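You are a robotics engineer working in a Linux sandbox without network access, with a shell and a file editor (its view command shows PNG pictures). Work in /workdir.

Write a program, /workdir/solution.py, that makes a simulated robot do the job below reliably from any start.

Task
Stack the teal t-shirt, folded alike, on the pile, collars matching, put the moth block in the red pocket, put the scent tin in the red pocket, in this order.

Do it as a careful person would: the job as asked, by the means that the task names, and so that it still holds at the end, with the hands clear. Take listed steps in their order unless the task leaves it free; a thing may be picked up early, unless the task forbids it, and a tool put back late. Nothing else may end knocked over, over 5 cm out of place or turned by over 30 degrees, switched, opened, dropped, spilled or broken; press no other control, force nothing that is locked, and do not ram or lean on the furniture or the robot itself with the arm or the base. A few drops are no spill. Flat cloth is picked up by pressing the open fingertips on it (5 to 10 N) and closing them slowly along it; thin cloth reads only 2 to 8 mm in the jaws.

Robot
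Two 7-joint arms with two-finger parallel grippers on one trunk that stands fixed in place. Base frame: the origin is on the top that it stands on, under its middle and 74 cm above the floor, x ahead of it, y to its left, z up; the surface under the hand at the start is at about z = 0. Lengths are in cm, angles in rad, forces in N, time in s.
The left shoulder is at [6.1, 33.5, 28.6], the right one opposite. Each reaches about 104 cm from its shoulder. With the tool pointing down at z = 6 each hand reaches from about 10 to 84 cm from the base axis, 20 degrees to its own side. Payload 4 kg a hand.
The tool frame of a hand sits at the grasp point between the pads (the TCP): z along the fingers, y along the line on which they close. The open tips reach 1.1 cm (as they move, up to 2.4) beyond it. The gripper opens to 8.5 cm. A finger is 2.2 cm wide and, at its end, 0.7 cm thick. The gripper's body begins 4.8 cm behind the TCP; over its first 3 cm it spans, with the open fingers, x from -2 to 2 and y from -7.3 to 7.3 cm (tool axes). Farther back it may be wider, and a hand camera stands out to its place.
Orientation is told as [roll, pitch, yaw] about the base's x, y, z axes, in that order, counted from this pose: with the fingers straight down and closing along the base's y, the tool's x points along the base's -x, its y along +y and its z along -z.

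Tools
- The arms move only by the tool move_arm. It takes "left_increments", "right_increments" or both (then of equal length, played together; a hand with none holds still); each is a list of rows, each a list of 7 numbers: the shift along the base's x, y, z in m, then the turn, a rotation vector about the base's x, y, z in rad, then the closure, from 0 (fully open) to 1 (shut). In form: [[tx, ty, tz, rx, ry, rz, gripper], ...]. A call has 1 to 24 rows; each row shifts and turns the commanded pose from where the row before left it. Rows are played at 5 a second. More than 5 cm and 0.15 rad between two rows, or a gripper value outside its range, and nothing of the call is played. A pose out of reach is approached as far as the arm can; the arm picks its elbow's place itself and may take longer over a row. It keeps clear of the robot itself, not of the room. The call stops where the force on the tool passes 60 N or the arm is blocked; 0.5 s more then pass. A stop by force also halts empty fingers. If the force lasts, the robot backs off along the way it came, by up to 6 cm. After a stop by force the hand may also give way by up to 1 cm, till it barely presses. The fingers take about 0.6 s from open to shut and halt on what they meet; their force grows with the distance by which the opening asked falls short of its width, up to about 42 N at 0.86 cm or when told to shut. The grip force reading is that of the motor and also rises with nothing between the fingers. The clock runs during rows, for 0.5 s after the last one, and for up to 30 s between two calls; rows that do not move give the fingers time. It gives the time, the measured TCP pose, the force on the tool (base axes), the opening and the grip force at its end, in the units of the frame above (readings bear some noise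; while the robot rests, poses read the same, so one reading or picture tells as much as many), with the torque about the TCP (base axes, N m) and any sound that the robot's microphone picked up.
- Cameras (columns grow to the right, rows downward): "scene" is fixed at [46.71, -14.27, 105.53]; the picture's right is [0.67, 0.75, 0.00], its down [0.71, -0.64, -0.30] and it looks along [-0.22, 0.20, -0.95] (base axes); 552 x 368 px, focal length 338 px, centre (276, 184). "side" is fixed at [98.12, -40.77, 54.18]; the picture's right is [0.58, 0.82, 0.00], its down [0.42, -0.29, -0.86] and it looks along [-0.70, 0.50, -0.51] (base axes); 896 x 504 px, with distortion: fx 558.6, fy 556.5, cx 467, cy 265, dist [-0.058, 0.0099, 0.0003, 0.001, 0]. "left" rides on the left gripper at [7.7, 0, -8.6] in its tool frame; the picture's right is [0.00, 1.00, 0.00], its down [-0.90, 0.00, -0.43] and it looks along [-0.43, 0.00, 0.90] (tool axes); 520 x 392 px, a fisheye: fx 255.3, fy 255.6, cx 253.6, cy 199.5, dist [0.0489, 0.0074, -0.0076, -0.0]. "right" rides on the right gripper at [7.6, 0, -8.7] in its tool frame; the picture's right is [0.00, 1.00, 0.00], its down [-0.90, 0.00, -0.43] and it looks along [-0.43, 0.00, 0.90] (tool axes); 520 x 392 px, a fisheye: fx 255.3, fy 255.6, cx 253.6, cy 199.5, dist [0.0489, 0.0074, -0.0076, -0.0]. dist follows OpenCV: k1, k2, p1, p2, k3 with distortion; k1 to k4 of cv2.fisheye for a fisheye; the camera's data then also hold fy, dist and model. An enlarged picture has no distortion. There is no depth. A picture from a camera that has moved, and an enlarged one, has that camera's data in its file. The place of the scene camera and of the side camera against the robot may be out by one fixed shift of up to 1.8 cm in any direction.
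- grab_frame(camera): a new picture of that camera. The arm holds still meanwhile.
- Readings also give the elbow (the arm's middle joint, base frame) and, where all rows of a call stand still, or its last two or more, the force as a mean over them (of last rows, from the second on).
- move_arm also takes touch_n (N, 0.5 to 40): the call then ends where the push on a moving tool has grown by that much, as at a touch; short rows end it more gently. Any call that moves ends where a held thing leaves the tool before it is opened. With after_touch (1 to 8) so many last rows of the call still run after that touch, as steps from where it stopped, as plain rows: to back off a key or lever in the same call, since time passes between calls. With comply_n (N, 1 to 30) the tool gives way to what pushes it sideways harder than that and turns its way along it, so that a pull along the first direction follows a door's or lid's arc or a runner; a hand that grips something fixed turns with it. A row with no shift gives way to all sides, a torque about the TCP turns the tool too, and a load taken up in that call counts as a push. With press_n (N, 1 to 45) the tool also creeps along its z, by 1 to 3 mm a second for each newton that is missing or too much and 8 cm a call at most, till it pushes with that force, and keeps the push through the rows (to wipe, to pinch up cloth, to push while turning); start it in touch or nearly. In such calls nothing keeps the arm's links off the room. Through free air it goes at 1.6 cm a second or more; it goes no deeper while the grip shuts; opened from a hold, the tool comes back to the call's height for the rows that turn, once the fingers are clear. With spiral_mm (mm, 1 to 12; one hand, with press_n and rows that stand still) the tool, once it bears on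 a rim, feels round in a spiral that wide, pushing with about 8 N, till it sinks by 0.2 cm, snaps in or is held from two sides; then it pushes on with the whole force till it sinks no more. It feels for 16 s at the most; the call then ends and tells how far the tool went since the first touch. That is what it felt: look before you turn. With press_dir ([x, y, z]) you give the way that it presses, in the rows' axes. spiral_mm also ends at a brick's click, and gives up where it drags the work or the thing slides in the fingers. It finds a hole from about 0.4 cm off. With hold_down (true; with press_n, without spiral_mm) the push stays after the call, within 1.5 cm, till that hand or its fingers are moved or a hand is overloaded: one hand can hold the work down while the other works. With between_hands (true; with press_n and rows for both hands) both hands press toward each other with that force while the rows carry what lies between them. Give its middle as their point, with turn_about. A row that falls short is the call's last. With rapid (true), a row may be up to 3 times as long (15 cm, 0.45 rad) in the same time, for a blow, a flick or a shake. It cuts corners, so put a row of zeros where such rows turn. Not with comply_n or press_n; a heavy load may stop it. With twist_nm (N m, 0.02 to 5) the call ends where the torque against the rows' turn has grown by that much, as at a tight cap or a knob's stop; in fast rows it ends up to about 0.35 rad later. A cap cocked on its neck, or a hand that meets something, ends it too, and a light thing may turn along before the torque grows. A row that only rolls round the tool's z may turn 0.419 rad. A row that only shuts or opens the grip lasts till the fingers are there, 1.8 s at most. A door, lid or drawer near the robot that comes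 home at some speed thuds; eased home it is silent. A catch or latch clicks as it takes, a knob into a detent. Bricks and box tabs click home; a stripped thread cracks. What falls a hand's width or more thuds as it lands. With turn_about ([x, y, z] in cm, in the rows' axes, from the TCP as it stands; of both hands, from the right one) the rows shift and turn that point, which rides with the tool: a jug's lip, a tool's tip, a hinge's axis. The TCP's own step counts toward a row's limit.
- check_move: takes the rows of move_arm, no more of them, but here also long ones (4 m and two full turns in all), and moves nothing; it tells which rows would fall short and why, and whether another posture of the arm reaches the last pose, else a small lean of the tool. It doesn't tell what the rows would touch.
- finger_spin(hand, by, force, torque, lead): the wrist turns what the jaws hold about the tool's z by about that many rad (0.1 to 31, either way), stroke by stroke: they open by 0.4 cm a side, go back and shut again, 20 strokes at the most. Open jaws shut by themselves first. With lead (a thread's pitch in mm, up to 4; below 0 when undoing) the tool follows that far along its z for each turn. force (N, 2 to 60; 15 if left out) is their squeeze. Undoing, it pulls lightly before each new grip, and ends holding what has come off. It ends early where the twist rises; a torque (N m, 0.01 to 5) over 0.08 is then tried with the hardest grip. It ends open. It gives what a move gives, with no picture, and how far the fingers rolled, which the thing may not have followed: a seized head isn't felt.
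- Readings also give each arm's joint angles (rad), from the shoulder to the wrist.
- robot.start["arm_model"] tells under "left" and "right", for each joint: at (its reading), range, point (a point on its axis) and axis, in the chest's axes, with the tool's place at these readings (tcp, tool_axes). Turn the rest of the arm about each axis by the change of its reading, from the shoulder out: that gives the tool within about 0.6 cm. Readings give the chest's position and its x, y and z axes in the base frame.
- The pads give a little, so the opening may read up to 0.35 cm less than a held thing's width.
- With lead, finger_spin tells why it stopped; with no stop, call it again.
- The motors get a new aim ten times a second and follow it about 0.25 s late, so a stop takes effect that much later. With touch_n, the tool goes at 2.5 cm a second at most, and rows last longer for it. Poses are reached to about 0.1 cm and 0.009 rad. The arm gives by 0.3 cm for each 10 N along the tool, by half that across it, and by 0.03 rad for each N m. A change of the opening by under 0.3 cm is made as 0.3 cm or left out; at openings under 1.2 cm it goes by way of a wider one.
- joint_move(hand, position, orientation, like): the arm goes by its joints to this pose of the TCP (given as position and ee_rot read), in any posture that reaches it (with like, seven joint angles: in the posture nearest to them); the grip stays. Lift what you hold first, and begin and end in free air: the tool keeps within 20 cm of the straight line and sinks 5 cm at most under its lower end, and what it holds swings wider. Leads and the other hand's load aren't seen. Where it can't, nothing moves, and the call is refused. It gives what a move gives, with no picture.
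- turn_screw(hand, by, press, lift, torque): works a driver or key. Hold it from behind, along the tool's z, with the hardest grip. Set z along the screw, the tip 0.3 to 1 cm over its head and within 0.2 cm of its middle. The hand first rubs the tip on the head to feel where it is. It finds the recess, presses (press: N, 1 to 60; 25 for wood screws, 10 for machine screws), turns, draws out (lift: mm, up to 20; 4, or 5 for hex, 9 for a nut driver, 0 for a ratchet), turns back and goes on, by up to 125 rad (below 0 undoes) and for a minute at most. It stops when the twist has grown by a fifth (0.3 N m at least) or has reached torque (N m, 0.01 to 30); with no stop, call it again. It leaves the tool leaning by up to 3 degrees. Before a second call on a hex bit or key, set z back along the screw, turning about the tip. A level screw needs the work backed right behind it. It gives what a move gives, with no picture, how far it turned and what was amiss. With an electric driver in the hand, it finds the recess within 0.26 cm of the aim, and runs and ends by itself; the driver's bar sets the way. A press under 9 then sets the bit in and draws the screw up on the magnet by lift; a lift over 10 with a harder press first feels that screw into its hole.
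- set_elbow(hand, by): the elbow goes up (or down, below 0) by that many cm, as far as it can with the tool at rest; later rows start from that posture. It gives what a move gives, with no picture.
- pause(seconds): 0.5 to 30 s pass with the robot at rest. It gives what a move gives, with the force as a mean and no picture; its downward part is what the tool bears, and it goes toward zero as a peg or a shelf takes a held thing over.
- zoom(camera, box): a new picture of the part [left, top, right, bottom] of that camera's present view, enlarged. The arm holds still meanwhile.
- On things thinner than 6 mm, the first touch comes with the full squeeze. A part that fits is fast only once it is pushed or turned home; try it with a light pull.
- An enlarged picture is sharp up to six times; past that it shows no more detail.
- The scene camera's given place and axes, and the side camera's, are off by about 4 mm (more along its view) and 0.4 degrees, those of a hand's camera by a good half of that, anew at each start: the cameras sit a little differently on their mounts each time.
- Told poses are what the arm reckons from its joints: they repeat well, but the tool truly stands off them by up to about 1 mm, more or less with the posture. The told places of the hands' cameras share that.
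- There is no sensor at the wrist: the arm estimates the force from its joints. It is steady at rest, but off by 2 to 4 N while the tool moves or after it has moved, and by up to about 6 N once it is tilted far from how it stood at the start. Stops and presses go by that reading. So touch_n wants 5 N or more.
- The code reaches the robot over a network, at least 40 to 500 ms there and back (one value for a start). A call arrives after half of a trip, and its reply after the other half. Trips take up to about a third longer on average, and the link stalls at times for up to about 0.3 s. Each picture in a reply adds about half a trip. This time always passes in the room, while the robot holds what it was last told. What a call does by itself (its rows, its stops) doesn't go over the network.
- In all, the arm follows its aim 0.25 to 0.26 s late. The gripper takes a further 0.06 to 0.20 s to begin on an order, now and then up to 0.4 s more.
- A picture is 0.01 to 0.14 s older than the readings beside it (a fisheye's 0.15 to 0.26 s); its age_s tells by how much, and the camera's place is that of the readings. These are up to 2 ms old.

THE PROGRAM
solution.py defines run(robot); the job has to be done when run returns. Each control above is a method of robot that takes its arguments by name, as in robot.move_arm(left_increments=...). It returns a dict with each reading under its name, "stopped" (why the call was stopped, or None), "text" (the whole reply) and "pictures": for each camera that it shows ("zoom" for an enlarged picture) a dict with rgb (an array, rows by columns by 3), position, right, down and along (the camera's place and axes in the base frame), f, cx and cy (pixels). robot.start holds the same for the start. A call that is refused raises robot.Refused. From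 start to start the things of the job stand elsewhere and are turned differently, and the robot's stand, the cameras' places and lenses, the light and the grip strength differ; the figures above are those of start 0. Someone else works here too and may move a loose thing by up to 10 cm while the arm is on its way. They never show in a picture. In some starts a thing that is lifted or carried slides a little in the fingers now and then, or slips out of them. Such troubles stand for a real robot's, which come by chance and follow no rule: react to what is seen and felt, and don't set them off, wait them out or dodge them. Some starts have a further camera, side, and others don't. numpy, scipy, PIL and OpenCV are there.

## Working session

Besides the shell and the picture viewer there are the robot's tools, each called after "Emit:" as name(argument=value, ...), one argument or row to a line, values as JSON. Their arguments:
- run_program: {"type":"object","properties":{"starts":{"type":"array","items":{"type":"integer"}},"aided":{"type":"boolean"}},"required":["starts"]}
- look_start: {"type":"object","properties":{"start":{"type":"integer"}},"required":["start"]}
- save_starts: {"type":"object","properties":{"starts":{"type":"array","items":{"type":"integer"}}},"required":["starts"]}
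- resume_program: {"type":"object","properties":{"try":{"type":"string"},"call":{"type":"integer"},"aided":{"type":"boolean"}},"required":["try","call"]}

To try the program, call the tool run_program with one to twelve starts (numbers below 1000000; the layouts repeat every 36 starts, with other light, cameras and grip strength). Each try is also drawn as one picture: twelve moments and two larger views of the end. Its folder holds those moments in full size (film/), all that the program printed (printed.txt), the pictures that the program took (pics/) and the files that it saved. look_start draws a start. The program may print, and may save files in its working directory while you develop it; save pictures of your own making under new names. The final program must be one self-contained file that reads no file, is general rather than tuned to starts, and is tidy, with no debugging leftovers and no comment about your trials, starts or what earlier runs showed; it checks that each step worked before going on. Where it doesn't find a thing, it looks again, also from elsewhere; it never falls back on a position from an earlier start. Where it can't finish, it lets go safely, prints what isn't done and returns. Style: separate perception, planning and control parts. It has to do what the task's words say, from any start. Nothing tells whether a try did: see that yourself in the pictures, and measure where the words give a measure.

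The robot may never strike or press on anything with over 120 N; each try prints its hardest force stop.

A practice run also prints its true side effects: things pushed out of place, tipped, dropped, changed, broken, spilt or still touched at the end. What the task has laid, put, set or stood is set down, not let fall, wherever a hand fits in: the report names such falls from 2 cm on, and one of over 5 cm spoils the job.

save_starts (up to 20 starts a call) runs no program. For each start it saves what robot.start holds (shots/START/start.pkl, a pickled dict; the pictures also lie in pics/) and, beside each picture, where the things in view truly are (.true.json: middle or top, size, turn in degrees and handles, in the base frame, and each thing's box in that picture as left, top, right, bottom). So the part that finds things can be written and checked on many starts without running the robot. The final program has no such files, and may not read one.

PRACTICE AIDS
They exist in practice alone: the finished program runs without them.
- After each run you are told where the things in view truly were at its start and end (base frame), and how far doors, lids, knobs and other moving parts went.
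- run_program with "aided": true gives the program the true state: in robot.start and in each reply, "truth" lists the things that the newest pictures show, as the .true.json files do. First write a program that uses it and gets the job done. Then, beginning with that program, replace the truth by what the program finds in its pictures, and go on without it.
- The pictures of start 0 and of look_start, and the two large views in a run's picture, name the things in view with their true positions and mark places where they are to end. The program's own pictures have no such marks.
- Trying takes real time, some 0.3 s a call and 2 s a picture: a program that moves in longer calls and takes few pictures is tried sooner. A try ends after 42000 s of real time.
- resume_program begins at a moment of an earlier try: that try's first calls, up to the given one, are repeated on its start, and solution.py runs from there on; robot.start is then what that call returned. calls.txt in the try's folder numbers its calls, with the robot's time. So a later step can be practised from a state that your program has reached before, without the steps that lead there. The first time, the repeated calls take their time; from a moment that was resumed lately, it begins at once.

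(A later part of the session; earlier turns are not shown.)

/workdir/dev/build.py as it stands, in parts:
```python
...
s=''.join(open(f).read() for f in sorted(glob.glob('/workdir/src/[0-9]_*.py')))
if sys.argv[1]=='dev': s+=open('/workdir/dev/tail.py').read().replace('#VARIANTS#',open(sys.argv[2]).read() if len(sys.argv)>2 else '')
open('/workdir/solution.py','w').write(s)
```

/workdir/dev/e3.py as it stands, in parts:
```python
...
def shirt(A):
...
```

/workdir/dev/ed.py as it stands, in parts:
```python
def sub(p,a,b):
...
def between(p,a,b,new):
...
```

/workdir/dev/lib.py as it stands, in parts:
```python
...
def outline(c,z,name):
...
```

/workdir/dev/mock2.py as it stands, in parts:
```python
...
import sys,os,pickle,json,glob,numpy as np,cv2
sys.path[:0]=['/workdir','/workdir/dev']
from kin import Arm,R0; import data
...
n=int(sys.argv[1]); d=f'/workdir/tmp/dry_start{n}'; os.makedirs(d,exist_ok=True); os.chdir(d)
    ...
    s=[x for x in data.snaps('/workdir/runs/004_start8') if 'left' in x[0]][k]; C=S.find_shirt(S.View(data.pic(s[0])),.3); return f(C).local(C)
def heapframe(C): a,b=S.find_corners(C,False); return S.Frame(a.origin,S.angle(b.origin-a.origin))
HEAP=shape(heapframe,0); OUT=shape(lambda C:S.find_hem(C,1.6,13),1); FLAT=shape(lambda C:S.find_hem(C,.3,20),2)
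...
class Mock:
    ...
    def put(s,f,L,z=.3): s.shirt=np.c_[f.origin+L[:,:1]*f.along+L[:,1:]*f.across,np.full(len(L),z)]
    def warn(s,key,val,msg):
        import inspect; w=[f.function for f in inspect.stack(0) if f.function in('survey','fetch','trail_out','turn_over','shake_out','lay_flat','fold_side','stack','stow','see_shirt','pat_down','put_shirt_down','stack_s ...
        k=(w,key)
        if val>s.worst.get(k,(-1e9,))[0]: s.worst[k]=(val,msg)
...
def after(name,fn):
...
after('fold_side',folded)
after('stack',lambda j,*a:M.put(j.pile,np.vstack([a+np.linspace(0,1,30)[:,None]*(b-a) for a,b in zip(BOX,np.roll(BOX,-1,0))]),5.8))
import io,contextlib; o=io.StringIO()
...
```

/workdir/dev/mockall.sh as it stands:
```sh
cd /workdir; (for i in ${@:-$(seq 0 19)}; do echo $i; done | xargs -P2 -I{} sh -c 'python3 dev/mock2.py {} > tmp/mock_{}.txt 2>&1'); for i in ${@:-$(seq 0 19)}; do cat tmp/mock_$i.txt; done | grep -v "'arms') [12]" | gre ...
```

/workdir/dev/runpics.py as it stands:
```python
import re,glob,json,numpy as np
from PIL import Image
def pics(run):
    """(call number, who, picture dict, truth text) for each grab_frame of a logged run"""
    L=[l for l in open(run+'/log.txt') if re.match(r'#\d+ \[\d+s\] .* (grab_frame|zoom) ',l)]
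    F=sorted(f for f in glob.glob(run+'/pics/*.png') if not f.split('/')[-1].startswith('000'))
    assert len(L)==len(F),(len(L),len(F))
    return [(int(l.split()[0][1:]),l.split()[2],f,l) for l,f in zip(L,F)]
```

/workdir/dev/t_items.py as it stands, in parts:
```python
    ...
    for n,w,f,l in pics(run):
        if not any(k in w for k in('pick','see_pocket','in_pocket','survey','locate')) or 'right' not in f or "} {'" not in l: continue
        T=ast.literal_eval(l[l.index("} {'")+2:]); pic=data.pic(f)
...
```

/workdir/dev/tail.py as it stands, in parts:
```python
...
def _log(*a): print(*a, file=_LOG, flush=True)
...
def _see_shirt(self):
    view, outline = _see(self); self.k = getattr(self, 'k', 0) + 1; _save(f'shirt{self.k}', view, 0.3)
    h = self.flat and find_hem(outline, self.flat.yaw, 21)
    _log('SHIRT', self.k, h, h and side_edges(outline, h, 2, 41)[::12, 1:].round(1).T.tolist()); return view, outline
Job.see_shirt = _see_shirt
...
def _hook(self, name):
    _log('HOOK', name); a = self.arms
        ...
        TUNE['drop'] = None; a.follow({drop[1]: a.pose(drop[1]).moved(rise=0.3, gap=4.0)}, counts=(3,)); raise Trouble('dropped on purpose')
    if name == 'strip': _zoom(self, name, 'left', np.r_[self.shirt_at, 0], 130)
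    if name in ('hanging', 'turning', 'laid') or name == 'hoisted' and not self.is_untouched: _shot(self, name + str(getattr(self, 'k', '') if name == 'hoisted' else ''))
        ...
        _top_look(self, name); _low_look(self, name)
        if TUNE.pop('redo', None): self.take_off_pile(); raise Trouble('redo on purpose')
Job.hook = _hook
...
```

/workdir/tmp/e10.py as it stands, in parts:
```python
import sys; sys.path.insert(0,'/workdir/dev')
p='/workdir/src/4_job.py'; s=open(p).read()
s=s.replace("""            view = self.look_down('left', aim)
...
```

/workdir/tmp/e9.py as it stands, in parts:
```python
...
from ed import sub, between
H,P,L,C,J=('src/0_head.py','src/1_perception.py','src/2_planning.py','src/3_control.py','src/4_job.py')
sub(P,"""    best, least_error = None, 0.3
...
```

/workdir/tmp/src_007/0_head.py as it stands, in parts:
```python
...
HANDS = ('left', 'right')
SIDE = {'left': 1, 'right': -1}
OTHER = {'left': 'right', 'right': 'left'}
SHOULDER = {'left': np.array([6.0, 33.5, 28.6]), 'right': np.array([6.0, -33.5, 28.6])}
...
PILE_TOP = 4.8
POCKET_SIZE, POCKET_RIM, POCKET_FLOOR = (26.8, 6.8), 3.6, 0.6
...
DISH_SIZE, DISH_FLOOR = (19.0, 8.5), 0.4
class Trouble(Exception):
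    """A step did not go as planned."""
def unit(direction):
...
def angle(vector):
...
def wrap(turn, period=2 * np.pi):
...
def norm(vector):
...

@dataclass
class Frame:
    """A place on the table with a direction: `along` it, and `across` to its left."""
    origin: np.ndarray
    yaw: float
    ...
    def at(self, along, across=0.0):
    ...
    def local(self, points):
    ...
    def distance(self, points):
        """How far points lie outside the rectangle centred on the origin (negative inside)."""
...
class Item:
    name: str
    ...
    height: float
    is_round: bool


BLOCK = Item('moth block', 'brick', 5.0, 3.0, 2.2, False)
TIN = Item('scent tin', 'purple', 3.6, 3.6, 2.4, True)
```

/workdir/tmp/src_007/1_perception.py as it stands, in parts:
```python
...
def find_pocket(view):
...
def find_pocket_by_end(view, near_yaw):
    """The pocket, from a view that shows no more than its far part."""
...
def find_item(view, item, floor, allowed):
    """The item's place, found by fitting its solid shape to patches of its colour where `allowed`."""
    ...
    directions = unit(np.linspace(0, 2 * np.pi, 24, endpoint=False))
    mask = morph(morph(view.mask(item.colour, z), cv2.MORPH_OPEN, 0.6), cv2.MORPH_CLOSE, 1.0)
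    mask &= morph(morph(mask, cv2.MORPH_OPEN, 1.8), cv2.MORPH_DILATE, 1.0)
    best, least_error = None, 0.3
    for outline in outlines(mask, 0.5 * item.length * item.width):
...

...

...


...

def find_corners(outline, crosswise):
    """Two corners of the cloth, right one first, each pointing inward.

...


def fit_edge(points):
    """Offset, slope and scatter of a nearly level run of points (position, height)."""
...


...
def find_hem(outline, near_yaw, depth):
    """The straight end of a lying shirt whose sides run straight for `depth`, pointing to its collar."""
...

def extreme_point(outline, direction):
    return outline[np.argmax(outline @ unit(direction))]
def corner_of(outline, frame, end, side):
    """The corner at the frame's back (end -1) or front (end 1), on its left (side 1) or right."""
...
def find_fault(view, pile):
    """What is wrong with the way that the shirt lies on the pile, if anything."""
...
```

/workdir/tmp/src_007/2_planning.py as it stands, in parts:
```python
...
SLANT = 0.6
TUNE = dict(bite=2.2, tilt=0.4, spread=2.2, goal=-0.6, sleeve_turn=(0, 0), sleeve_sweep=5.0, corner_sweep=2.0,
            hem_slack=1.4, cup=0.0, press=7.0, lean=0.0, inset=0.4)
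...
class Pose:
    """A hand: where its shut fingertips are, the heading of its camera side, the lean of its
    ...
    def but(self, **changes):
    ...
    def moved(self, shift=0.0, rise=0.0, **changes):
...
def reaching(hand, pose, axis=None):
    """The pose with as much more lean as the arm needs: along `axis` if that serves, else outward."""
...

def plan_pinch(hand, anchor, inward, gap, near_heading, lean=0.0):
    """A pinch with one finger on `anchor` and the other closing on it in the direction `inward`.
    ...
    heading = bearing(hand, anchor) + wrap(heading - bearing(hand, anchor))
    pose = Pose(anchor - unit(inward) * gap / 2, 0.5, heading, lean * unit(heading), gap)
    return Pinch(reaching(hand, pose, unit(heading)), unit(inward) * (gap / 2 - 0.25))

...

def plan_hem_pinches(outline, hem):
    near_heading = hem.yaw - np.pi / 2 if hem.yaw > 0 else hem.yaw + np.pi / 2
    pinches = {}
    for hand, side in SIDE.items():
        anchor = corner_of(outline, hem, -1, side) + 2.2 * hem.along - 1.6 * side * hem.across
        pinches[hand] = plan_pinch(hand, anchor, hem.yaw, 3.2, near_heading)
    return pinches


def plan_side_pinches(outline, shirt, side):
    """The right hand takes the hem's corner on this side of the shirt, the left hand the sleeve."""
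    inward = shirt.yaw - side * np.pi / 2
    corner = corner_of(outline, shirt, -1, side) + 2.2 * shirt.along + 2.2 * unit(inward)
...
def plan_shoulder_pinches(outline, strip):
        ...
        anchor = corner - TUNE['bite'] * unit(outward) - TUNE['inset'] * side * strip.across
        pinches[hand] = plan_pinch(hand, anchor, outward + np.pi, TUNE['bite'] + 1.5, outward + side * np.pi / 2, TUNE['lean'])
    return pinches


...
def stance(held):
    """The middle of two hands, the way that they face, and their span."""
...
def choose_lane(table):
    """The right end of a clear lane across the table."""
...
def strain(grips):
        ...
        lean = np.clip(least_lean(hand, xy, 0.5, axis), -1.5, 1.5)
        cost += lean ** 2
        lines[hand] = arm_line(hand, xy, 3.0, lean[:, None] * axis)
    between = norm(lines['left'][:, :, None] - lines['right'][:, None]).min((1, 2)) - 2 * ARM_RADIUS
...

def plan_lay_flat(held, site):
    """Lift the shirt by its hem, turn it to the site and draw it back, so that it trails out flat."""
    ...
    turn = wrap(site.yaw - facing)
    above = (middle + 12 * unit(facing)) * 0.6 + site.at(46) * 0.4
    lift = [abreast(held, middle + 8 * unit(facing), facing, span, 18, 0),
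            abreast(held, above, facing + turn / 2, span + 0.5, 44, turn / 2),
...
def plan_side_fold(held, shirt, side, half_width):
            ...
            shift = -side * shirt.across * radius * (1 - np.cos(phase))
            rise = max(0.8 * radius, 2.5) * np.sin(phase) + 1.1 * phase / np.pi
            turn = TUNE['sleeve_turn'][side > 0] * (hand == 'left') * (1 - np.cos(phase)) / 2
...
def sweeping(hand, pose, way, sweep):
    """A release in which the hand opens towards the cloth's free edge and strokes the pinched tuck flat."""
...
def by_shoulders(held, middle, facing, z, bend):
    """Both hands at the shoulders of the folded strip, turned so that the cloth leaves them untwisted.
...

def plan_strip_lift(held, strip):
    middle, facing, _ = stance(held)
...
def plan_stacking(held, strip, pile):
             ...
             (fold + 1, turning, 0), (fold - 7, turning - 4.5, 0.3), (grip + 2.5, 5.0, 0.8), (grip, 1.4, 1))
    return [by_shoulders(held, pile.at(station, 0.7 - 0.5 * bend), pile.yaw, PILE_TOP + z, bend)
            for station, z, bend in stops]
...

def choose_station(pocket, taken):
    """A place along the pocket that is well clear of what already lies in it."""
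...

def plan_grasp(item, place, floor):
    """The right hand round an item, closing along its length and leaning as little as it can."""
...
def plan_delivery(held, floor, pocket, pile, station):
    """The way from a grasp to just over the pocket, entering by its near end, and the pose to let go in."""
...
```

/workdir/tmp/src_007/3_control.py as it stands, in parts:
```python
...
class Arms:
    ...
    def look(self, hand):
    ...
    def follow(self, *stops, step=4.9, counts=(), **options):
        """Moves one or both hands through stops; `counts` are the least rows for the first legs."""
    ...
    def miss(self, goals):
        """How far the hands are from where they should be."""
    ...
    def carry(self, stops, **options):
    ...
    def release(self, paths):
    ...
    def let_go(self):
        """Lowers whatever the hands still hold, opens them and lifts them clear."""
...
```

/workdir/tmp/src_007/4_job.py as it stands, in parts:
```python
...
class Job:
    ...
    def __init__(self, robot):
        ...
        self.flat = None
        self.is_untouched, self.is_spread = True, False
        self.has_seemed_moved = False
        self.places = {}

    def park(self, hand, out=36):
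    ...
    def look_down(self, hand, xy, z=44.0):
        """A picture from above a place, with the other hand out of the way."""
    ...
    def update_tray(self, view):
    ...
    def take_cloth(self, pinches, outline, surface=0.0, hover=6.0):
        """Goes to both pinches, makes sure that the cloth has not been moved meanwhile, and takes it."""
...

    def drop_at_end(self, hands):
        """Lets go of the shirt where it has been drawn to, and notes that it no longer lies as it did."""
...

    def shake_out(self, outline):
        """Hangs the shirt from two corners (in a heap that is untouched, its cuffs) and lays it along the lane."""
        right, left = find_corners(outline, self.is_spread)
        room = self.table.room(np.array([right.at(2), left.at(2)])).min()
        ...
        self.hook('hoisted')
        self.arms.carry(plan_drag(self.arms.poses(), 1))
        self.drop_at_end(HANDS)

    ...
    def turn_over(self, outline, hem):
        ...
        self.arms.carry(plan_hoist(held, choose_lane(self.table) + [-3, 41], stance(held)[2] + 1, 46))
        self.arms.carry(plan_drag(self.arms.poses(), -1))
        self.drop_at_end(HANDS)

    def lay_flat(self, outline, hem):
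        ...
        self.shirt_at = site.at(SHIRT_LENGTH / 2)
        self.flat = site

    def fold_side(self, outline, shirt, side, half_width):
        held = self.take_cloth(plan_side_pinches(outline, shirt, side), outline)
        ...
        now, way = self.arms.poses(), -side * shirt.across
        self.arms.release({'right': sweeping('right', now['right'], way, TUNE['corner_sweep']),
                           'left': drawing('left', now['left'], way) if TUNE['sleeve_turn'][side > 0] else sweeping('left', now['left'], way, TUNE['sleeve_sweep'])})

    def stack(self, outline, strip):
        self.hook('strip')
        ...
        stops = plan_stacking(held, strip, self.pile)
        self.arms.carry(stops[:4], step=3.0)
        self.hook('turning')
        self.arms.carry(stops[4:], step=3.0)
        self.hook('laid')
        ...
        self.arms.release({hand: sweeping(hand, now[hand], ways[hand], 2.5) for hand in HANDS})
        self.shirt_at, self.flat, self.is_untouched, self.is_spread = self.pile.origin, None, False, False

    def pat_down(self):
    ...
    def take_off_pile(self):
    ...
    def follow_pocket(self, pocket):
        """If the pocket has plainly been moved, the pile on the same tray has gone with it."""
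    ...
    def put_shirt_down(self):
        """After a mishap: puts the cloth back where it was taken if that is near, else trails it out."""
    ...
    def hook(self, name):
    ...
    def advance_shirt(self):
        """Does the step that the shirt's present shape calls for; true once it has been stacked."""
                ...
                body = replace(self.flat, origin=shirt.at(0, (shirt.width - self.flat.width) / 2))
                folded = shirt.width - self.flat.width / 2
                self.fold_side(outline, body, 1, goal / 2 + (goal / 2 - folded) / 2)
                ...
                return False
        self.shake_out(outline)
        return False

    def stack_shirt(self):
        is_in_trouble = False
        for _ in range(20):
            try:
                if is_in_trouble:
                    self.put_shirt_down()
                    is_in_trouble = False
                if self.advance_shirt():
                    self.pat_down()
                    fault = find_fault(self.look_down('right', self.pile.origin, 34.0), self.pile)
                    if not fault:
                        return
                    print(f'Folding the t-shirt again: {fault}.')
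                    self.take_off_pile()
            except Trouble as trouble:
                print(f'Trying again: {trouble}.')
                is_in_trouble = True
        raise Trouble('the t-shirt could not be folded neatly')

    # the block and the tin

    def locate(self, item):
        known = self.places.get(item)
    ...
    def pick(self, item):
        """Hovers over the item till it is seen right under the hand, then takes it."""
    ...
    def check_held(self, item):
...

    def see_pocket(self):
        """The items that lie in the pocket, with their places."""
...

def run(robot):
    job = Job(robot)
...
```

View /workdir/tmp/m3.png

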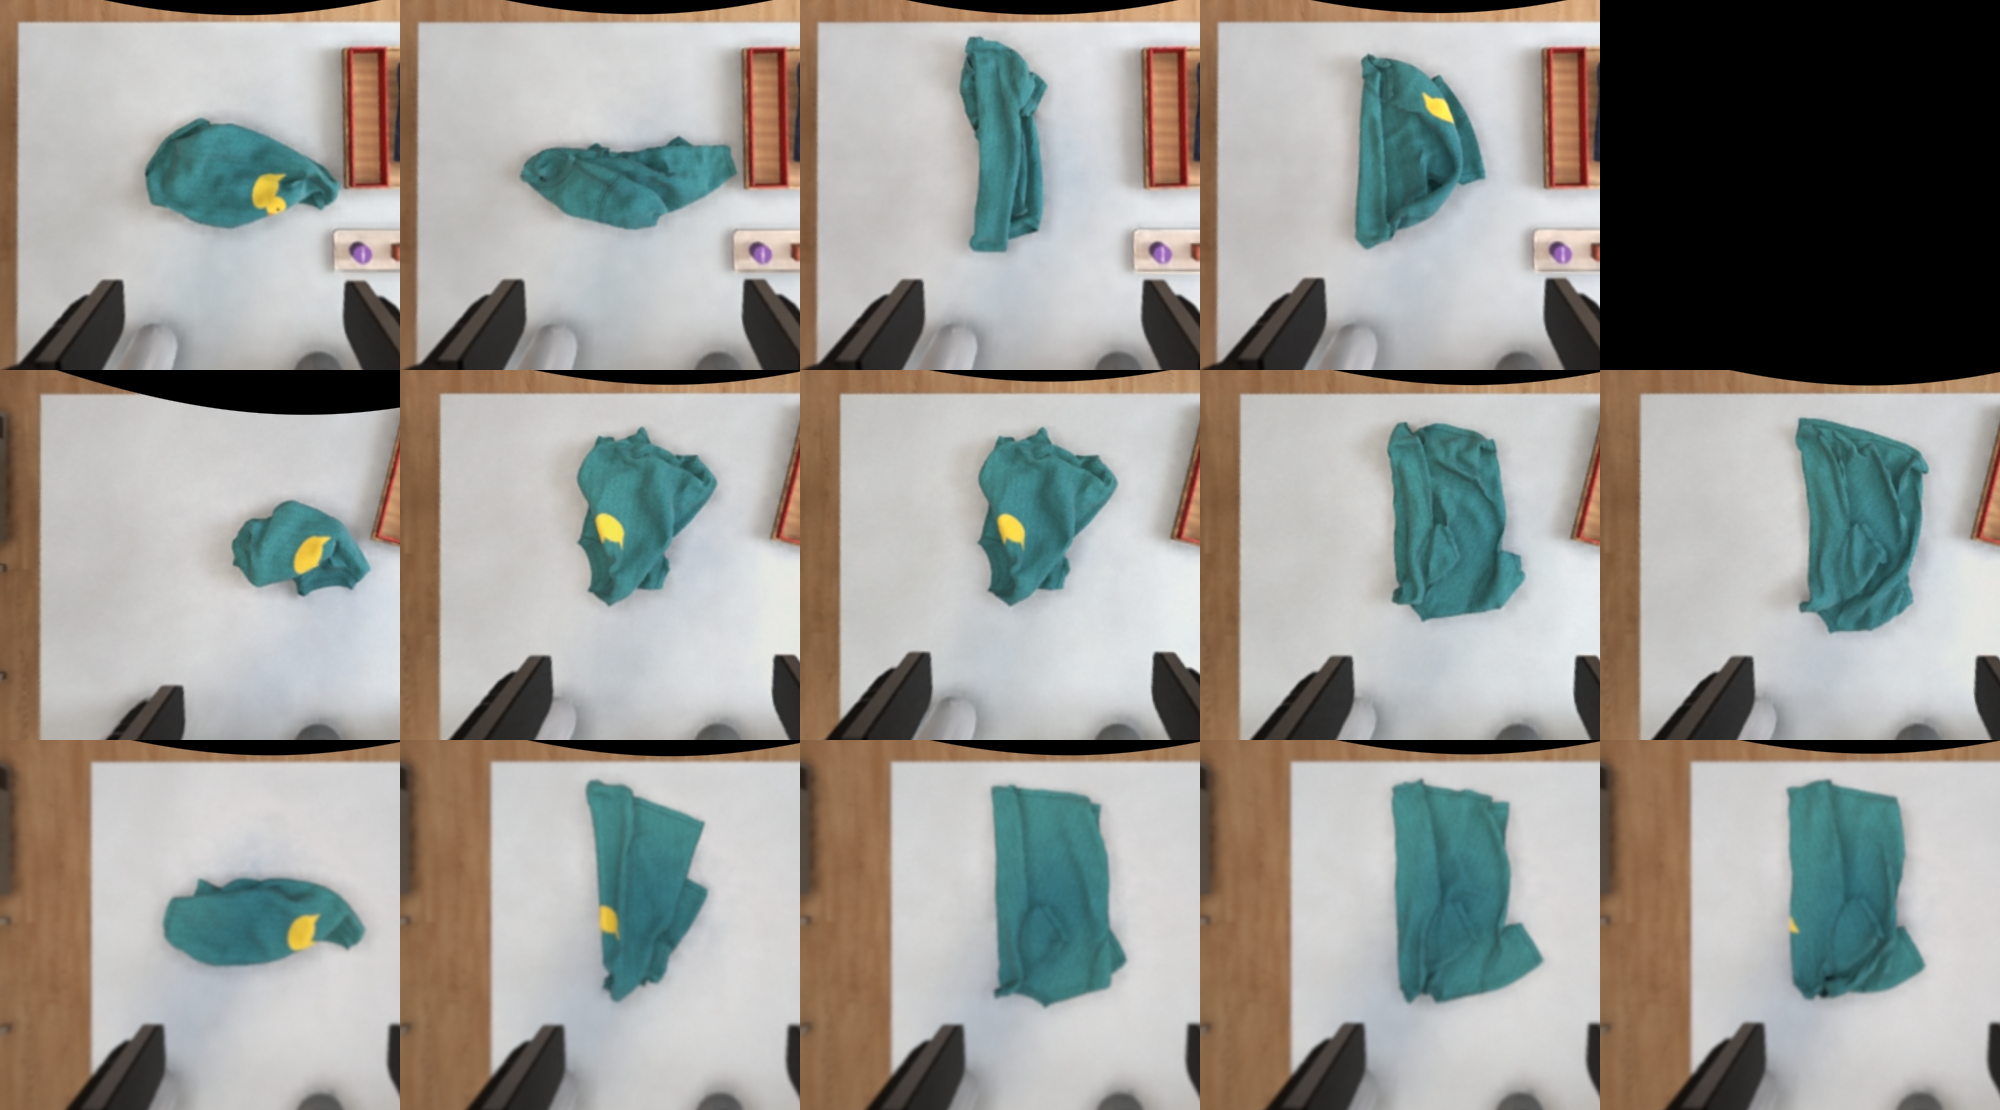

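```bash
cd /workdir && grep -h "^SITE" runs/007_start{9,16}/log.txt runs/006_start{9,14}/log.txt; grep -h "^SHIRT 3" runs/007_start{9,16}/log.txt | cut -c1-130; grep -A12 "^SHIRT 4" runs/007_start9/log.txt | grep -E "pinch" | cut -c1-260; python3 - <<'EOF'
import cv2,numpy as np
T=[cv2.resize(cv2.imread(f)[::-1,::-1][90:475,100:700],None,fx=1.5,fy=1.5) for f in ('runs/007_start16/shirt3.png','runs/007_start9/shirt3.png')]
cv2.imwrite('tmp/m3.png',np.hstack(T))
EOF
```

```text
SITE [17.  8.] 0.3 far 62 left 56
SITE [20. 10.] 0.6 far 61 left 56
SITE [19.  2.] 0.5 far 62 left 56
SITE [18.  2.] 0.4 far 62 left 56
SHIRT 3 Frame(origin=array([17.49163775,  8.2180501 ]), yaw=np.float64(0.3115545813535285), length=np.float64(42.92815057367389), 
SHIRT 3 Frame(origin=array([20.24412068, 10.43747321]), yaw=np.float64(0.6072738362764044), length=np.float64(41.73964913929399), 
#59 [1668s] pinch<take_cloth<fold_side move_arm real 14 sim 2.3   | l [38.2 34.3 3.1] w 3.85 g 0.0 F [0.7 0.5 -0.4] q [-0.2 0.6 -0.2 2.3 0.4 0.3 -0.6] | r [14.8 23.0 3.2] w 3.35 g 0.0 F [-0.3 -0.1 1.3] q [1.4 0.9 0.1 1.4 -0.1 0.9 -1.1]
#60 [1744s] pinch<take_cloth<fold_side move_arm real 76 sim 2.6   | l [38.8 32.9 2.6] w 0.36 g 30.0 F [0.2 3.0 8.3] q [-0.1 0.6 -0.2 2.2 0.4 0.3 -0.7] | r [15.2 21.9 2.7] w 0.29 g 33.9 F [-2.5 3.3 5.4] q [1.4 0.9 0.1 1.4 -0.1 0.8 -1.1]
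```

View /workdir/tmp/m3.png

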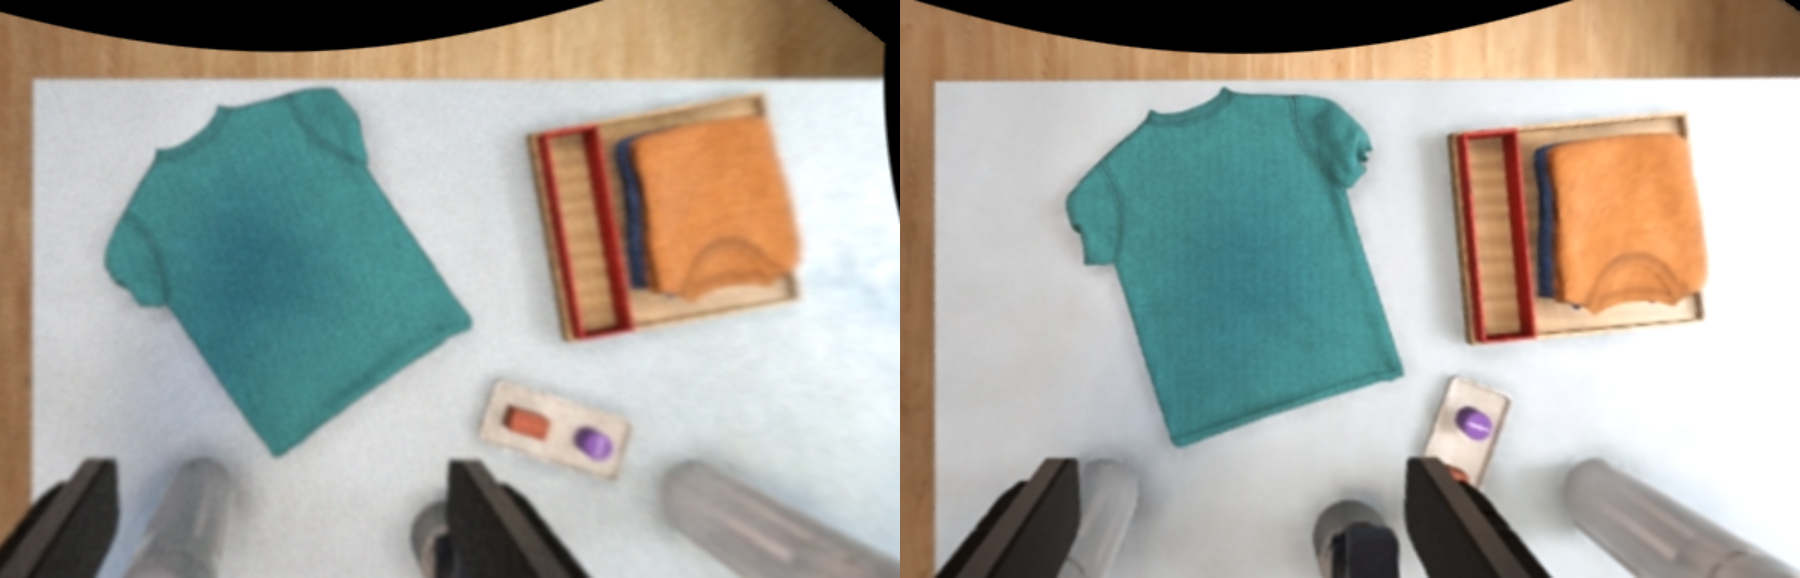

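```bash
cd /workdir && cat > tmp/e11.py <<'EOF'
import sys; sys.path.insert(0,'/workdir/dev')
from ed import sub,between
H,P,L,C,J=('src/'+f for f in('0_head.py','1_perception.py','2_planning.py','3_control.py','4_job.py'))
# items
sub(H,"    is_round: bool\n","    is_round: bool\n    label_width: float\n")
sub(H,"2.2, False)","2.2, False, 0.0)"); sub(H,"2.4, True)","2.4, True, 1.0)")
sub(P,"cv2.MORPH_OPEN, 0.6), cv2.MORPH_CLOSE, 1.0)\n    mask &=","cv2.MORPH_OPEN, 0.6), cv2.MORPH_CLOSE, item.label_width)\n    mask &=")
sub(P,"best, least_error = None, 0.3","best, least_error = None, 0.45")
# corners
between(P,"def find_corners(","def fit_edge(",'''def find_corners(outline, favoured):
    """Two corners of the cloth that lie far apart and towards the `favoured` side, the right one first."""
    spans = norm(outline[:, None] - outline[None])
    bonus = 0.7 * outline @ favoured
    pair = np.unravel_index((spans + bonus + bonus[:, None]).argmax(), spans.shape)
    corners = [Frame(outline[index], angle(outline[spans[index] < 3.0].mean(0) - outline[index])) for index in pair]
    return sorted(corners, key=lambda corner: corner.origin.sum())


''')
sub(P,"def extreme_point(",'''def find_packet(outline, near_yaw):
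    """The doubled shirt, pointing from its collar's tips to its fold."""
    fold = find_hem(outline, near_yaw + np.pi, 17)
    return fold and replace(fold, origin=fold.at(fold.length), yaw=fold.yaw - np.pi)


def extreme_point(''')
# planning
between(L,"TUNE = dict(","\n\n\n@dataclass","""TUNE = dict(method='table', bite=2.5, tilt=0.4, spread=2.2, goal=0.2, sleeve_turn=(0, 0), sleeve_sweep=(5.0, 3.0),
            corner_sweep=(3.0, 1.5), end=(1.1, 2.4), hem_slack=0.4, cup=0.0, press=7.0, inset=0.7, brush=False,
            fold_bite=2.0, fold_inset=1.8, fold_sweep=1.5, fold_z=1.9, arc=0.9, dip=1.2, pats=True)""")
between(L,"def plan_hem_pinches(","def plan_side_pinches(",'''def plan_hem_pinches(outline, hem):
    is_far = abs(wrap(hem.yaw)) > 1.8
    facing = wrap(hem.yaw + np.pi * is_far)
    pinches = {}
    for hand in HANDS:
        side = SIDE[OTHER[hand] if is_far else hand]
        anchor = corner_of(outline, hem, -1, side) + 2.2 * hem.along - 1.6 * side * hem.across
        pinches[hand] = plan_pinch(hand, anchor, hem.yaw, 3.2, facing - np.copysign(np.pi / 2, facing))
    return pinches


''')
sub(L,"outward + side * np.pi / 2, TUNE['lean'])\n    return pinches\n","""outward + side * np.pi / 2)
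    return pinches


def plan_fold_pinches(outline, packet):
    pinches = {}
    for hand, side in SIDE.items():
        anchor = corner_of(outline, packet, 1, side) - TUNE['fold_bite'] * packet.along - TUNE['fold_inset'] * side * packet.across
        pinches[hand] = plan_pinch(hand, anchor, packet.yaw + np.pi, TUNE['fold_bite'] + 2.0, packet.yaw + side * np.pi / 2)
    return pinches
""")
sub(L,"near_heading, lean=0.0):","near_heading):"); sub(L,"heading, lean * unit(heading), gap)\n    return Pinch","heading, gap=gap)\n    return Pinch")
sub(L,"""        cost += lean ** 2
""","""        cost += lean ** 2 + 0.5 * np.maximum(15.5 - norm(xy - SHOULDER[OTHER[hand]][:2]), 0) ** 2
""")
sub(L,"def plan_lay_flat(held, site):","def plan_lay_flat(held, hem, site):")
sub(L,"(middle + 12 * unit(facing))","(middle + 12 * hem.along)"); sub(L,"middle + 8 * unit(facing), facing","middle + 8 * hem.along, facing")
sub(L,"+ 1.1 * phase / np.pi","+ TUNE['end'][side > 0] * phase / np.pi")
sub(L,"def plan_strip_lift(",'''def plan_doubling(held, strip, size):
    """Carry the shoulders over to the hem's end, so that the strip doubles into a packet of that size."""
    start, across = strip.local(stance(held)[0])
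    fold = strip.length - size - 0.9
    end = fold - size + strip.length - start - 1.25
    top = TUNE['arc'] * (start - fold)
    skew = wrap(stance(held)[1] - strip.yaw)
    stops = ((start - 2, 6, -0.7), (start - 9, 0.7 * top, -0.3), (fold + 1, top, 0), (fold - 7, 0.75 * top, 0.3),
             (end + 2.5, 5.0, 0.8), (end, 1.4, 1))
    return [by_shoulders(held, strip.at(station, across), strip.yaw - bend * skew, z, bend) for station, z, bend in stops]


def by_fold(held, packet, frame, station, z):
    """Both hands where they hold the packet's fold, with that fold at a station of another frame."""
    grip = packet.local(stance(held)[0])[0]
    poses = {}
    for hand, pose in held.items():
        along, across = packet.local(pose.xy)
        xy = frame.at(station + along - grip, across + 0.3 * SIDE[hand])
        poses[hand] = reaching(hand, Pose(xy, z, pose.heading + frame.yaw - packet.yaw))
    return poses


def plan_transfer(held, packet, pile):
    """Lift the packet by its fold to over the pile's collar end; then trail it out towards the far edge."""
    hang = packet.local(stance(held)[0])[0]
    collar = -packet.length / 2 - 0.3
    onto = replace(pile, origin=pile.at(collar, 0.2))
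    lift = [by_fold(held, packet, packet, hang - back, z) for back, z in ((1.5, 5), (7, 13), (12, hang + PILE_TOP + 3))]
    lay = [by_fold(held, packet, onto, station, PILE_TOP + z)
           for station, z in ((-3.5, hang + 2.5), (-1, hang - TUNE['dip']), (4.5, hang - 4), (hang - 6, 6.5),
                              (hang - 2.5, 3.2), (hang, TUNE['fold_z']))]
    return lift + lay[:1], lay


def plan_strip_lift(''')
sub(L,"""    return [by_shoulders(held, pile.at(station, 0.7""","""    if TUNE['brush']:
        stops = ((hem - 5, hang + 2.3, 0), (hem - 3, hang - 1.2, 0), (hem + 5, hang - 3.2, 0), (hem + 11, hang - 7.5, 0)) + stops[3:]
    return [by_shoulders(held, pile.at(station, 0.7""")
between(L,"def choose_station(","def plan_grasp(",'''def choose_stations(pocket, taken):
    """Places along the pocket, those first that are well clear of what already lies in it."""
    return sorted((3.0, -6.0, 7.5), key=lambda at: -min([6.0] + [norm(pocket.at(at) - xy) for xy in taken]))


''')
# job
sub(J,"        self.is_untouched, self.is_spread = True, False\n","        self.is_untouched = True\n        self.loose_side = np.zeros(2)\n        self.times_laid = 0\n")
sub(J,"        self.places = {}\n","        self.places, self.stowed = {}, {}\n")
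between(J,"    def drop_at_end(","    def shake_out(",'''    def drop_at_end(self, hands, way=0):
        """Lets go of the shirt where it has been drawn to (by both hands: leftward, way 1, or rightward)."""
        self.arms.release({hand: [self.arms.pose(hand).moved(rise=rise, gap=7.0) for rise in (0, 7)] for hand in hands})
        self.forget_shape(choose_lane(self.table) + [0, 22])
        self.loose_side = np.array([0, -way])

    def forget_shape(self, shirt_at):
        self.shirt_at, self.flat, self.is_untouched = shirt_at, None, False
        self.loose_side, self.times_laid = np.zeros(2), 0

''')
sub(J,"find_corners(outline, self.is_spread)","find_corners(outline, self.loose_side)")
sub(J,"poses(), 1))\n        self.drop_at_end(HANDS)","poses(), 1))\n        self.drop_at_end(HANDS, 1)")
sub(J,"poses(), -1))\n        self.drop_at_end(HANDS)","poses(), -1))\n        self.drop_at_end(HANDS, -1)")
sub(J,"plan_lay_flat(held, site)","plan_lay_flat(held, hem, site)")
sub(J,"        self.flat = site\n","        self.flat = site\n        self.times_laid += 1\n")
sub(J,"TUNE['corner_sweep'])","TUNE['corner_sweep'][side > 0])"); sub(J,"TUNE['sleeve_sweep'])","TUNE['sleeve_sweep'][side > 0])")
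sub(J,"    def stack(self, outline, strip):",'''    def double(self, outline, strip):
        self.hook('strip')
        held = self.take_cloth(plan_shoulder_pinches(outline, strip), outline, surface=0.4)
        stops = plan_doubling(held, strip, self.pile.length + 1.5)
        self.arms.carry(stops[:1], step=3.5)
        self.arms.carry(stops[1:], step=3.5)
        self.arms.release({hand: sweeping(hand, pose, -unit(strip.yaw - SIDE[hand] * SLANT), 2.5)
                           for hand, pose in self.arms.poses().items()})
        self.shirt_at = strip.at(8)

    def transfer(self, outline, packet):
        self.hook('packet')
        self.update_tray(self.look_down('right', self.pile.at(0, 4), 38.0))
        held = self.take_cloth(plan_fold_pinches(outline, packet), outline, surface=0.4)
        lift, _ = plan_transfer(held, packet, self.pile)
        self.arms.carry(lift[:1], step=4.0)
        self.arms.carry(lift[1:], step=4.0)
        self.hook('hanging')
        self.follow_pocket(find_pocket_by_end(self.arms.look('left'), self.pocket.yaw))
        _, lay = plan_transfer(held, packet, self.pile)
        self.arms.carry(lay[:3], step=2.5)
        self.hook('turning')
        self.arms.carry(lay[3:], step=2.5)
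        self.hook('laid')
        self.arms.release({hand: sweeping(hand, pose, self.pile.along, TUNE['fold_sweep'])
                           for hand, pose in self.arms.poses().items()})
        self.forget_shape(self.pile.origin)

    def stack(self, outline, strip):''')
sub(J,"stops[:4], step=3.0","stops[:-3], step=3.0"); sub(J,"stops[4:], step=3.0","stops[-3:], step=3.0")
sub(J,"        self.shirt_at, self.flat, self.is_untouched, self.is_spread = self.pile.origin, None, False, False\n","        self.forget_shape(self.pile.origin)\n")
between(J,"                folded = shirt.width","        self.shake_out(outline)\n        return False",'''                self.fold_side(outline, body, 1, goal / 2 - 0.2)
                return False
            strip = find_hem(outline, shirt.yaw, 36)
            if strip and abs(strip.width - goal) < 3.5:
                if TUNE['method'] == 'table':
                    self.double(outline, strip)
                    return False
                self.stack(outline, strip)
                return True
        packet = self.flat and find_packet(outline, self.flat.yaw)
        if packet and abs(packet.length - self.pile.length - 1.5) < 4 and abs(packet.width - goal) < 4:
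            self.transfer(outline, packet)
            return True
        for yaw in np.arange(1.6, -4.6, -0.4):
            hem = find_hem(outline, yaw, 13)
            if hem and 28 < hem.width < 35 and self.times_laid < 2:
                self.lay_flat(outline, hem)
                return False
''')
between(J,"    def stack_shirt(","    # the block and the tin",'''    def stack_shirt(self):
        mishaps = 0
        for _ in range(24):
            try:
                if mishaps:
                    self.put_shirt_down()
                if mishaps == 3:
                    self.forget_shape(self.shirt_at)
                if self.advance_shirt():
                    self.pat_down()
                    fault = find_fault(self.look_down('right', self.pile.origin, 34.0), self.pile)
                    if not fault:
                        return
                    print(f'Folding the t-shirt again: {fault}.')
                    self.take_off_pile()
                mishaps = 0
            except Trouble as trouble:
                print(f'Trying again: {trouble}.')
                mishaps += 1
        raise Trouble('the t-shirt could not be folded neatly')

''')
between(J,"    def see_pocket(","def run(robot)",'''    def is_in_pocket(self, item):
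        view = self.look_down('right', self.pocket.origin, 26.0)
        self.pocket = find_pocket(view) or self.pocket
        place = find_item(view, item, POCKET_FLOOR, lambda point: self.pocket.distance(point) < 0)
        if place:
            self.stowed[item] = place.origin
        return place is not None

    def deliver(self, item, held):
        """Sets the held item on the pocket's floor, at another spot if something is in the way."""
        arms = self.arms
        for attempt, station in enumerate(choose_stations(self.pocket, self.stowed.values())):
            way, down = plan_delivery(held, DISH_FLOOR, self.pocket, self.pile, station)
            if attempt:
                way = [arms.pose('right').but(z=way[-1].z), way[-1]]
            arms.follow(*({'right': pose} for pose in way), step=3.5)
            self.check_held(item)
            arms.follow({'right': down}, touch_n=9)
            if arms.miss({'right': down}) < 1.4:
                opened = arms.pose('right').but(gap=item.length + 1.5)
                arms.follow({'right': opened}, {'right': opened.moved(-6 * opened.lean, 6.0)}, counts=(3,))
                return
        raise Trouble(f'the {item.name} did not get into the pocket')

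    def stow(self, item):
        for _ in range(5):
            if self.is_in_pocket(item):
                return
            try:
                self.deliver(item, self.pick(item))
            except Trouble as trouble:
                print(f'Trying again: {trouble}.')
                self.arms.let_go()
        if not self.is_in_pocket(item):
            raise Trouble(f'the {item.name} was not seen in the pocket')


''')
# dev
T='dev/tail.py'
sub(T,"    if name == 'strip': _zoom","    if name in ('strip', 'packet'): _zoom")
sub(T,"        if TUNE.pop('redo', None)","        if not TUNE.get('redo') and not TUNE.get('may_redo'): globals()['find_fault'] = lambda *a: None\n        if TUNE.pop('redo', None)")
sub(T,"    _log('SHIRT', self.k, h,","    _log('PACKET', self.flat and find_packet(outline, self.flat.yaw))\n    _log('SHIRT', self.k, h,")
M='dev/mock2.py'
sub(M,"S.find_corners(C,False)","S.find_corners(C,np.zeros(2))")
sub(M,"'fold_side','stack','stow'","'fold_side','double','transfer','stack','stow'")
sub(M,"after('stack',lambda j,*a:","after('double',lambda j,o,f:M.put(S.Frame(f.at(8),f.yaw),np.vstack([a+np.linspace(0,1,30)[:,None]*(b-a) for a,b in zip(BOX,np.roll(BOX,-1,0))]),1.))\nfor nm in('stack','transfer'): after(nm,lambda j,*a:")
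EOF
python3 tmp/e11.py && cat > dev/v8.py <<'EOF'
VARIANTS = {
 0: dict(),
 1: dict(sleeve_turn=(0.6, 0.6), fold_bite=2.8),
 3: dict(sleeve_turn=(0, 0.6), arc=0.6, fold_sweep=0.0),
 9: dict(fold_bite=2.8, fold_inset=1.2, fold_sweep=2.5, fold_z=2.3),
 16: dict(sleeve_turn=(0, 0.6), dip=0.0),
 11: dict(sleeve_turn=(0.6, 0.6), arc=0.6, fold_inset=2.6, bite=2.2, inset=0.4),
 18: dict(end=(1.1, 3.0), sleeve_sweep=(5.0, 4.5), fold_bite=1.4, arc=0.75),
 13: dict(end=(1.6, 3.0), fold_sweep=0.0, fold_z=1.4, bite=2.8),
 5: dict(method='direct', goal=-0.4, cup=0.4, bite=2.7, inset=0.9, brush=True, hem_slack=0.0),
 7: dict(method='direct', goal=-0.4, cup=0.4, bite=2.7, inset=0.9, hem_slack=0.0, sleeve_turn=(0.6, 0.6)),
 10: dict(method='direct', goal=-0.4, cup=0.3, bite=2.7, inset=0.9, brush=True, hem_slack=0.0, sleeve_turn=(0, 0.6)),
 17: dict(method='direct', goal=-0.4, cup=0.3, bite=3.0, inset=1.1, brush=True, hem_slack=0.0),
}
EOF
sed -i "s/'see_pocket','in_pocket'/'see_pocket','in_pocket'/" dev/t_items.py; python3 dev/build.py dev dev/v8.py && bash dev/mockall.sh | cut -c1-230 | head -90
```

```text
0 Done. |  [26. 18.] 0.1 far 71 left 62 clock 114
     ('double', 'right short') [20.  6.  4.] 0.7 0.08 q[ 1.2  0.6  0.   2.3 -3.   0.2  0.9]
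     ('pat_down', 'right j7') 2.86
1 Done. |  [23.  4.] 0.3 far 71 left 55 clock 112
2 Done. |  [24. 10.] 0.4 far 71 left 69 clock 115
3 Done. |  [24.  0.] 0.3 far 71 left 47 clock 114
4 Done. |  [24.  0.] 0.3 far 71 left 45 clock 115
5 Done. |  [24.  0.] 0.3 far 71 left 58 clock 106
     ('stack', 'left j7') -2.92
6 Done. |  [24.  2.] 0.3 far 71 left 45 clock 113
7 Done. |  [26.  4.] 0.2 far 71 left 53 clock 104
     ('fold_side', 'arms') -1.2 ('upper', 'fore') L[54.  5. 12.] R[28.  4. 13.]
     ('see_shirt', 'arms') -1.2 ('upper', 'fore') L[54.  5. 14.] R[28.  4. 14.]
     ('stack', 'left j7') -2.95
8 Done. |  [24.  0.] 0.3 far 71 left 43 clock 115
9 Done. |  [20.  4.] 0.6 far 61 left 55 clock 113
     ('double', 'left j7') -3.01
     ('see_shirt', 'left j7') -3.01
     ('transfer', 'left j7') -3.04
     ('transfer', 'left short') [20.  6. 30.] 0.9 0.05 q[ 1.   0.   0.   1.9 -0.   1.3 -3. ]
10 Done. |  [26. 18.] 0.0 far 71 left 66 clock 105
     ('fold_side', 'arms') -4.5 ('upper', 'fore') L[54. 13. 12.] R[29. 17. 13.]
     ('see_shirt', 'arms') -5.5 ('upper', 'fore') L[54. 13. 14.] R[29. 17. 14.]
11 Done. |  [24.  2.] 0.2 far 71 left 44 clock 115
     ('fold_side', 'arms') -0.2 ('upper', 'fore') L[52.  4. 12.] R[26.  3. 13.]
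     ('see_shirt', 'arms') -0.3 ('upper', 'fore') L[52.  4. 14.] R[26.  3. 14.]
12 Done. |  [24.  0.] 0.3 far 71 left 57 clock 116
     ('shake_out', 'arms') 3.0 ('upper', 'fore') L[48. 45. 12.] R[29. 37. 12.]
13 Done. |  [24.  0.] 0.3 far 71 left 59 clock 116
     ('transfer', 'left j7') -3.05
     ('transfer', 'left short') [ 32. -39.  30.] 0.6 0.06 q[ 1.2  0.9  0.   0.6 -0.1  1.2 -3.1]
14 Done. |  [16.  5.] 0.2 far 61 left 55 clock 112
     ('pat_down', 'right j7') 2.91
15 Done. |  [24.  1.] 0.3 far 71 left 47 clock 113
16 Done. |  [21.  7.] 0.7 far 61 left 57 clock 115
     ('double', 'left j7') -3.05
     ('see_shirt', 'left j7') -3.05
     ('transfer', 'left j7') -3.03
     ('transfer', 'left short') [22.  5. 30.] 1.2 0.07 q[ 0.9  0.   0.   1.8 -0.1  1.3 -3. ]
17 Done. |  [26. 17.] 0.1 far 71 left 61 clock 106
18 Done. |  [24.  0.] 0.3 far 71 left 48 clock 117
     ('transfer', 'left j7') -3.05
19 Done. |  [26. 16.] 0.2 far 71 left 68 clock 113
     ('pat_down', 'right j7') 2.93
```

```bash
cd /workdir && python3 dev/t_items.py runs/007_start{3,5,7,9,10} runs/006_start{2,3,19} | cut -c1-330
```

```text
_start3 3look:m=0.3 3look:s=0.3 119pick:m=0.5 119pick:s=0.6 129look:m=0.4 131pick:s=0.5 134look:s=0.3 136look:s=0.5 138look:m=0.8 140look:s=0.4 142look:s=0.5 144look:m=0.5 146look:m=0.7 153pick:s=0.4 164look:m=NONE 164look:s=0.4
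_start5 3look:m=0.4 3look:s=0.4 5look:m=0.3 5look:s=0.3 7look:m=0.2 7look:s=0.2 119pick:m=0.3 119pick:s=0.4 129look:m=0.3 133pick:s=0.3 143look:m=0.3 143look:s=0.4
_start7 2look:m=0.1 2look:s=0.1 118pick:m=0.2 118pick:s=0.2 128look:m=0.1 132pick:s=0.2 142look:m=0.1 142look:s=0.1
_start9 3look:s=0.2 115pick:m=0.1 115pick:s=0.1 125look:m=0.0 129pick:s=0.1 139look:m=0.1 139look:s=0.1
start10 3look:m=0.4 3look:s=0.5 119pick:m=0.6 119pick:s=0.4 129look:m=0.2 133pick:s=0.3 143look:m=0.2 143look:s=0.2
_start2 3look:m=0.6 3look:s=0.6 122pick:m=0.7 122pick:s=0.6 132look:m=0.5 136pick:s=0.3 146look:m=0.5 146look:s=0.4
_start3 3look:m=0.4 3look:s=0.4 110pick:m=0.4 110pick:s=0.5 120look:m=0.5 122pick:s=0.6 125look:s=0.5 127look:s=0.5 129look:m=0.8 131look:s=0.4 133look:s=0.6 135look:m=0.6 137look:m=0.6 164pick:s=0.4 174look:m=0.2 174look:s=0.3
start19 3look:m=0.3 3look:s=0.3 110pick:m=0.2 110pick:s=0.3 119look:m=0.3 123pick:s=0.1 134look:m=NONE 134look:s=0.2
```

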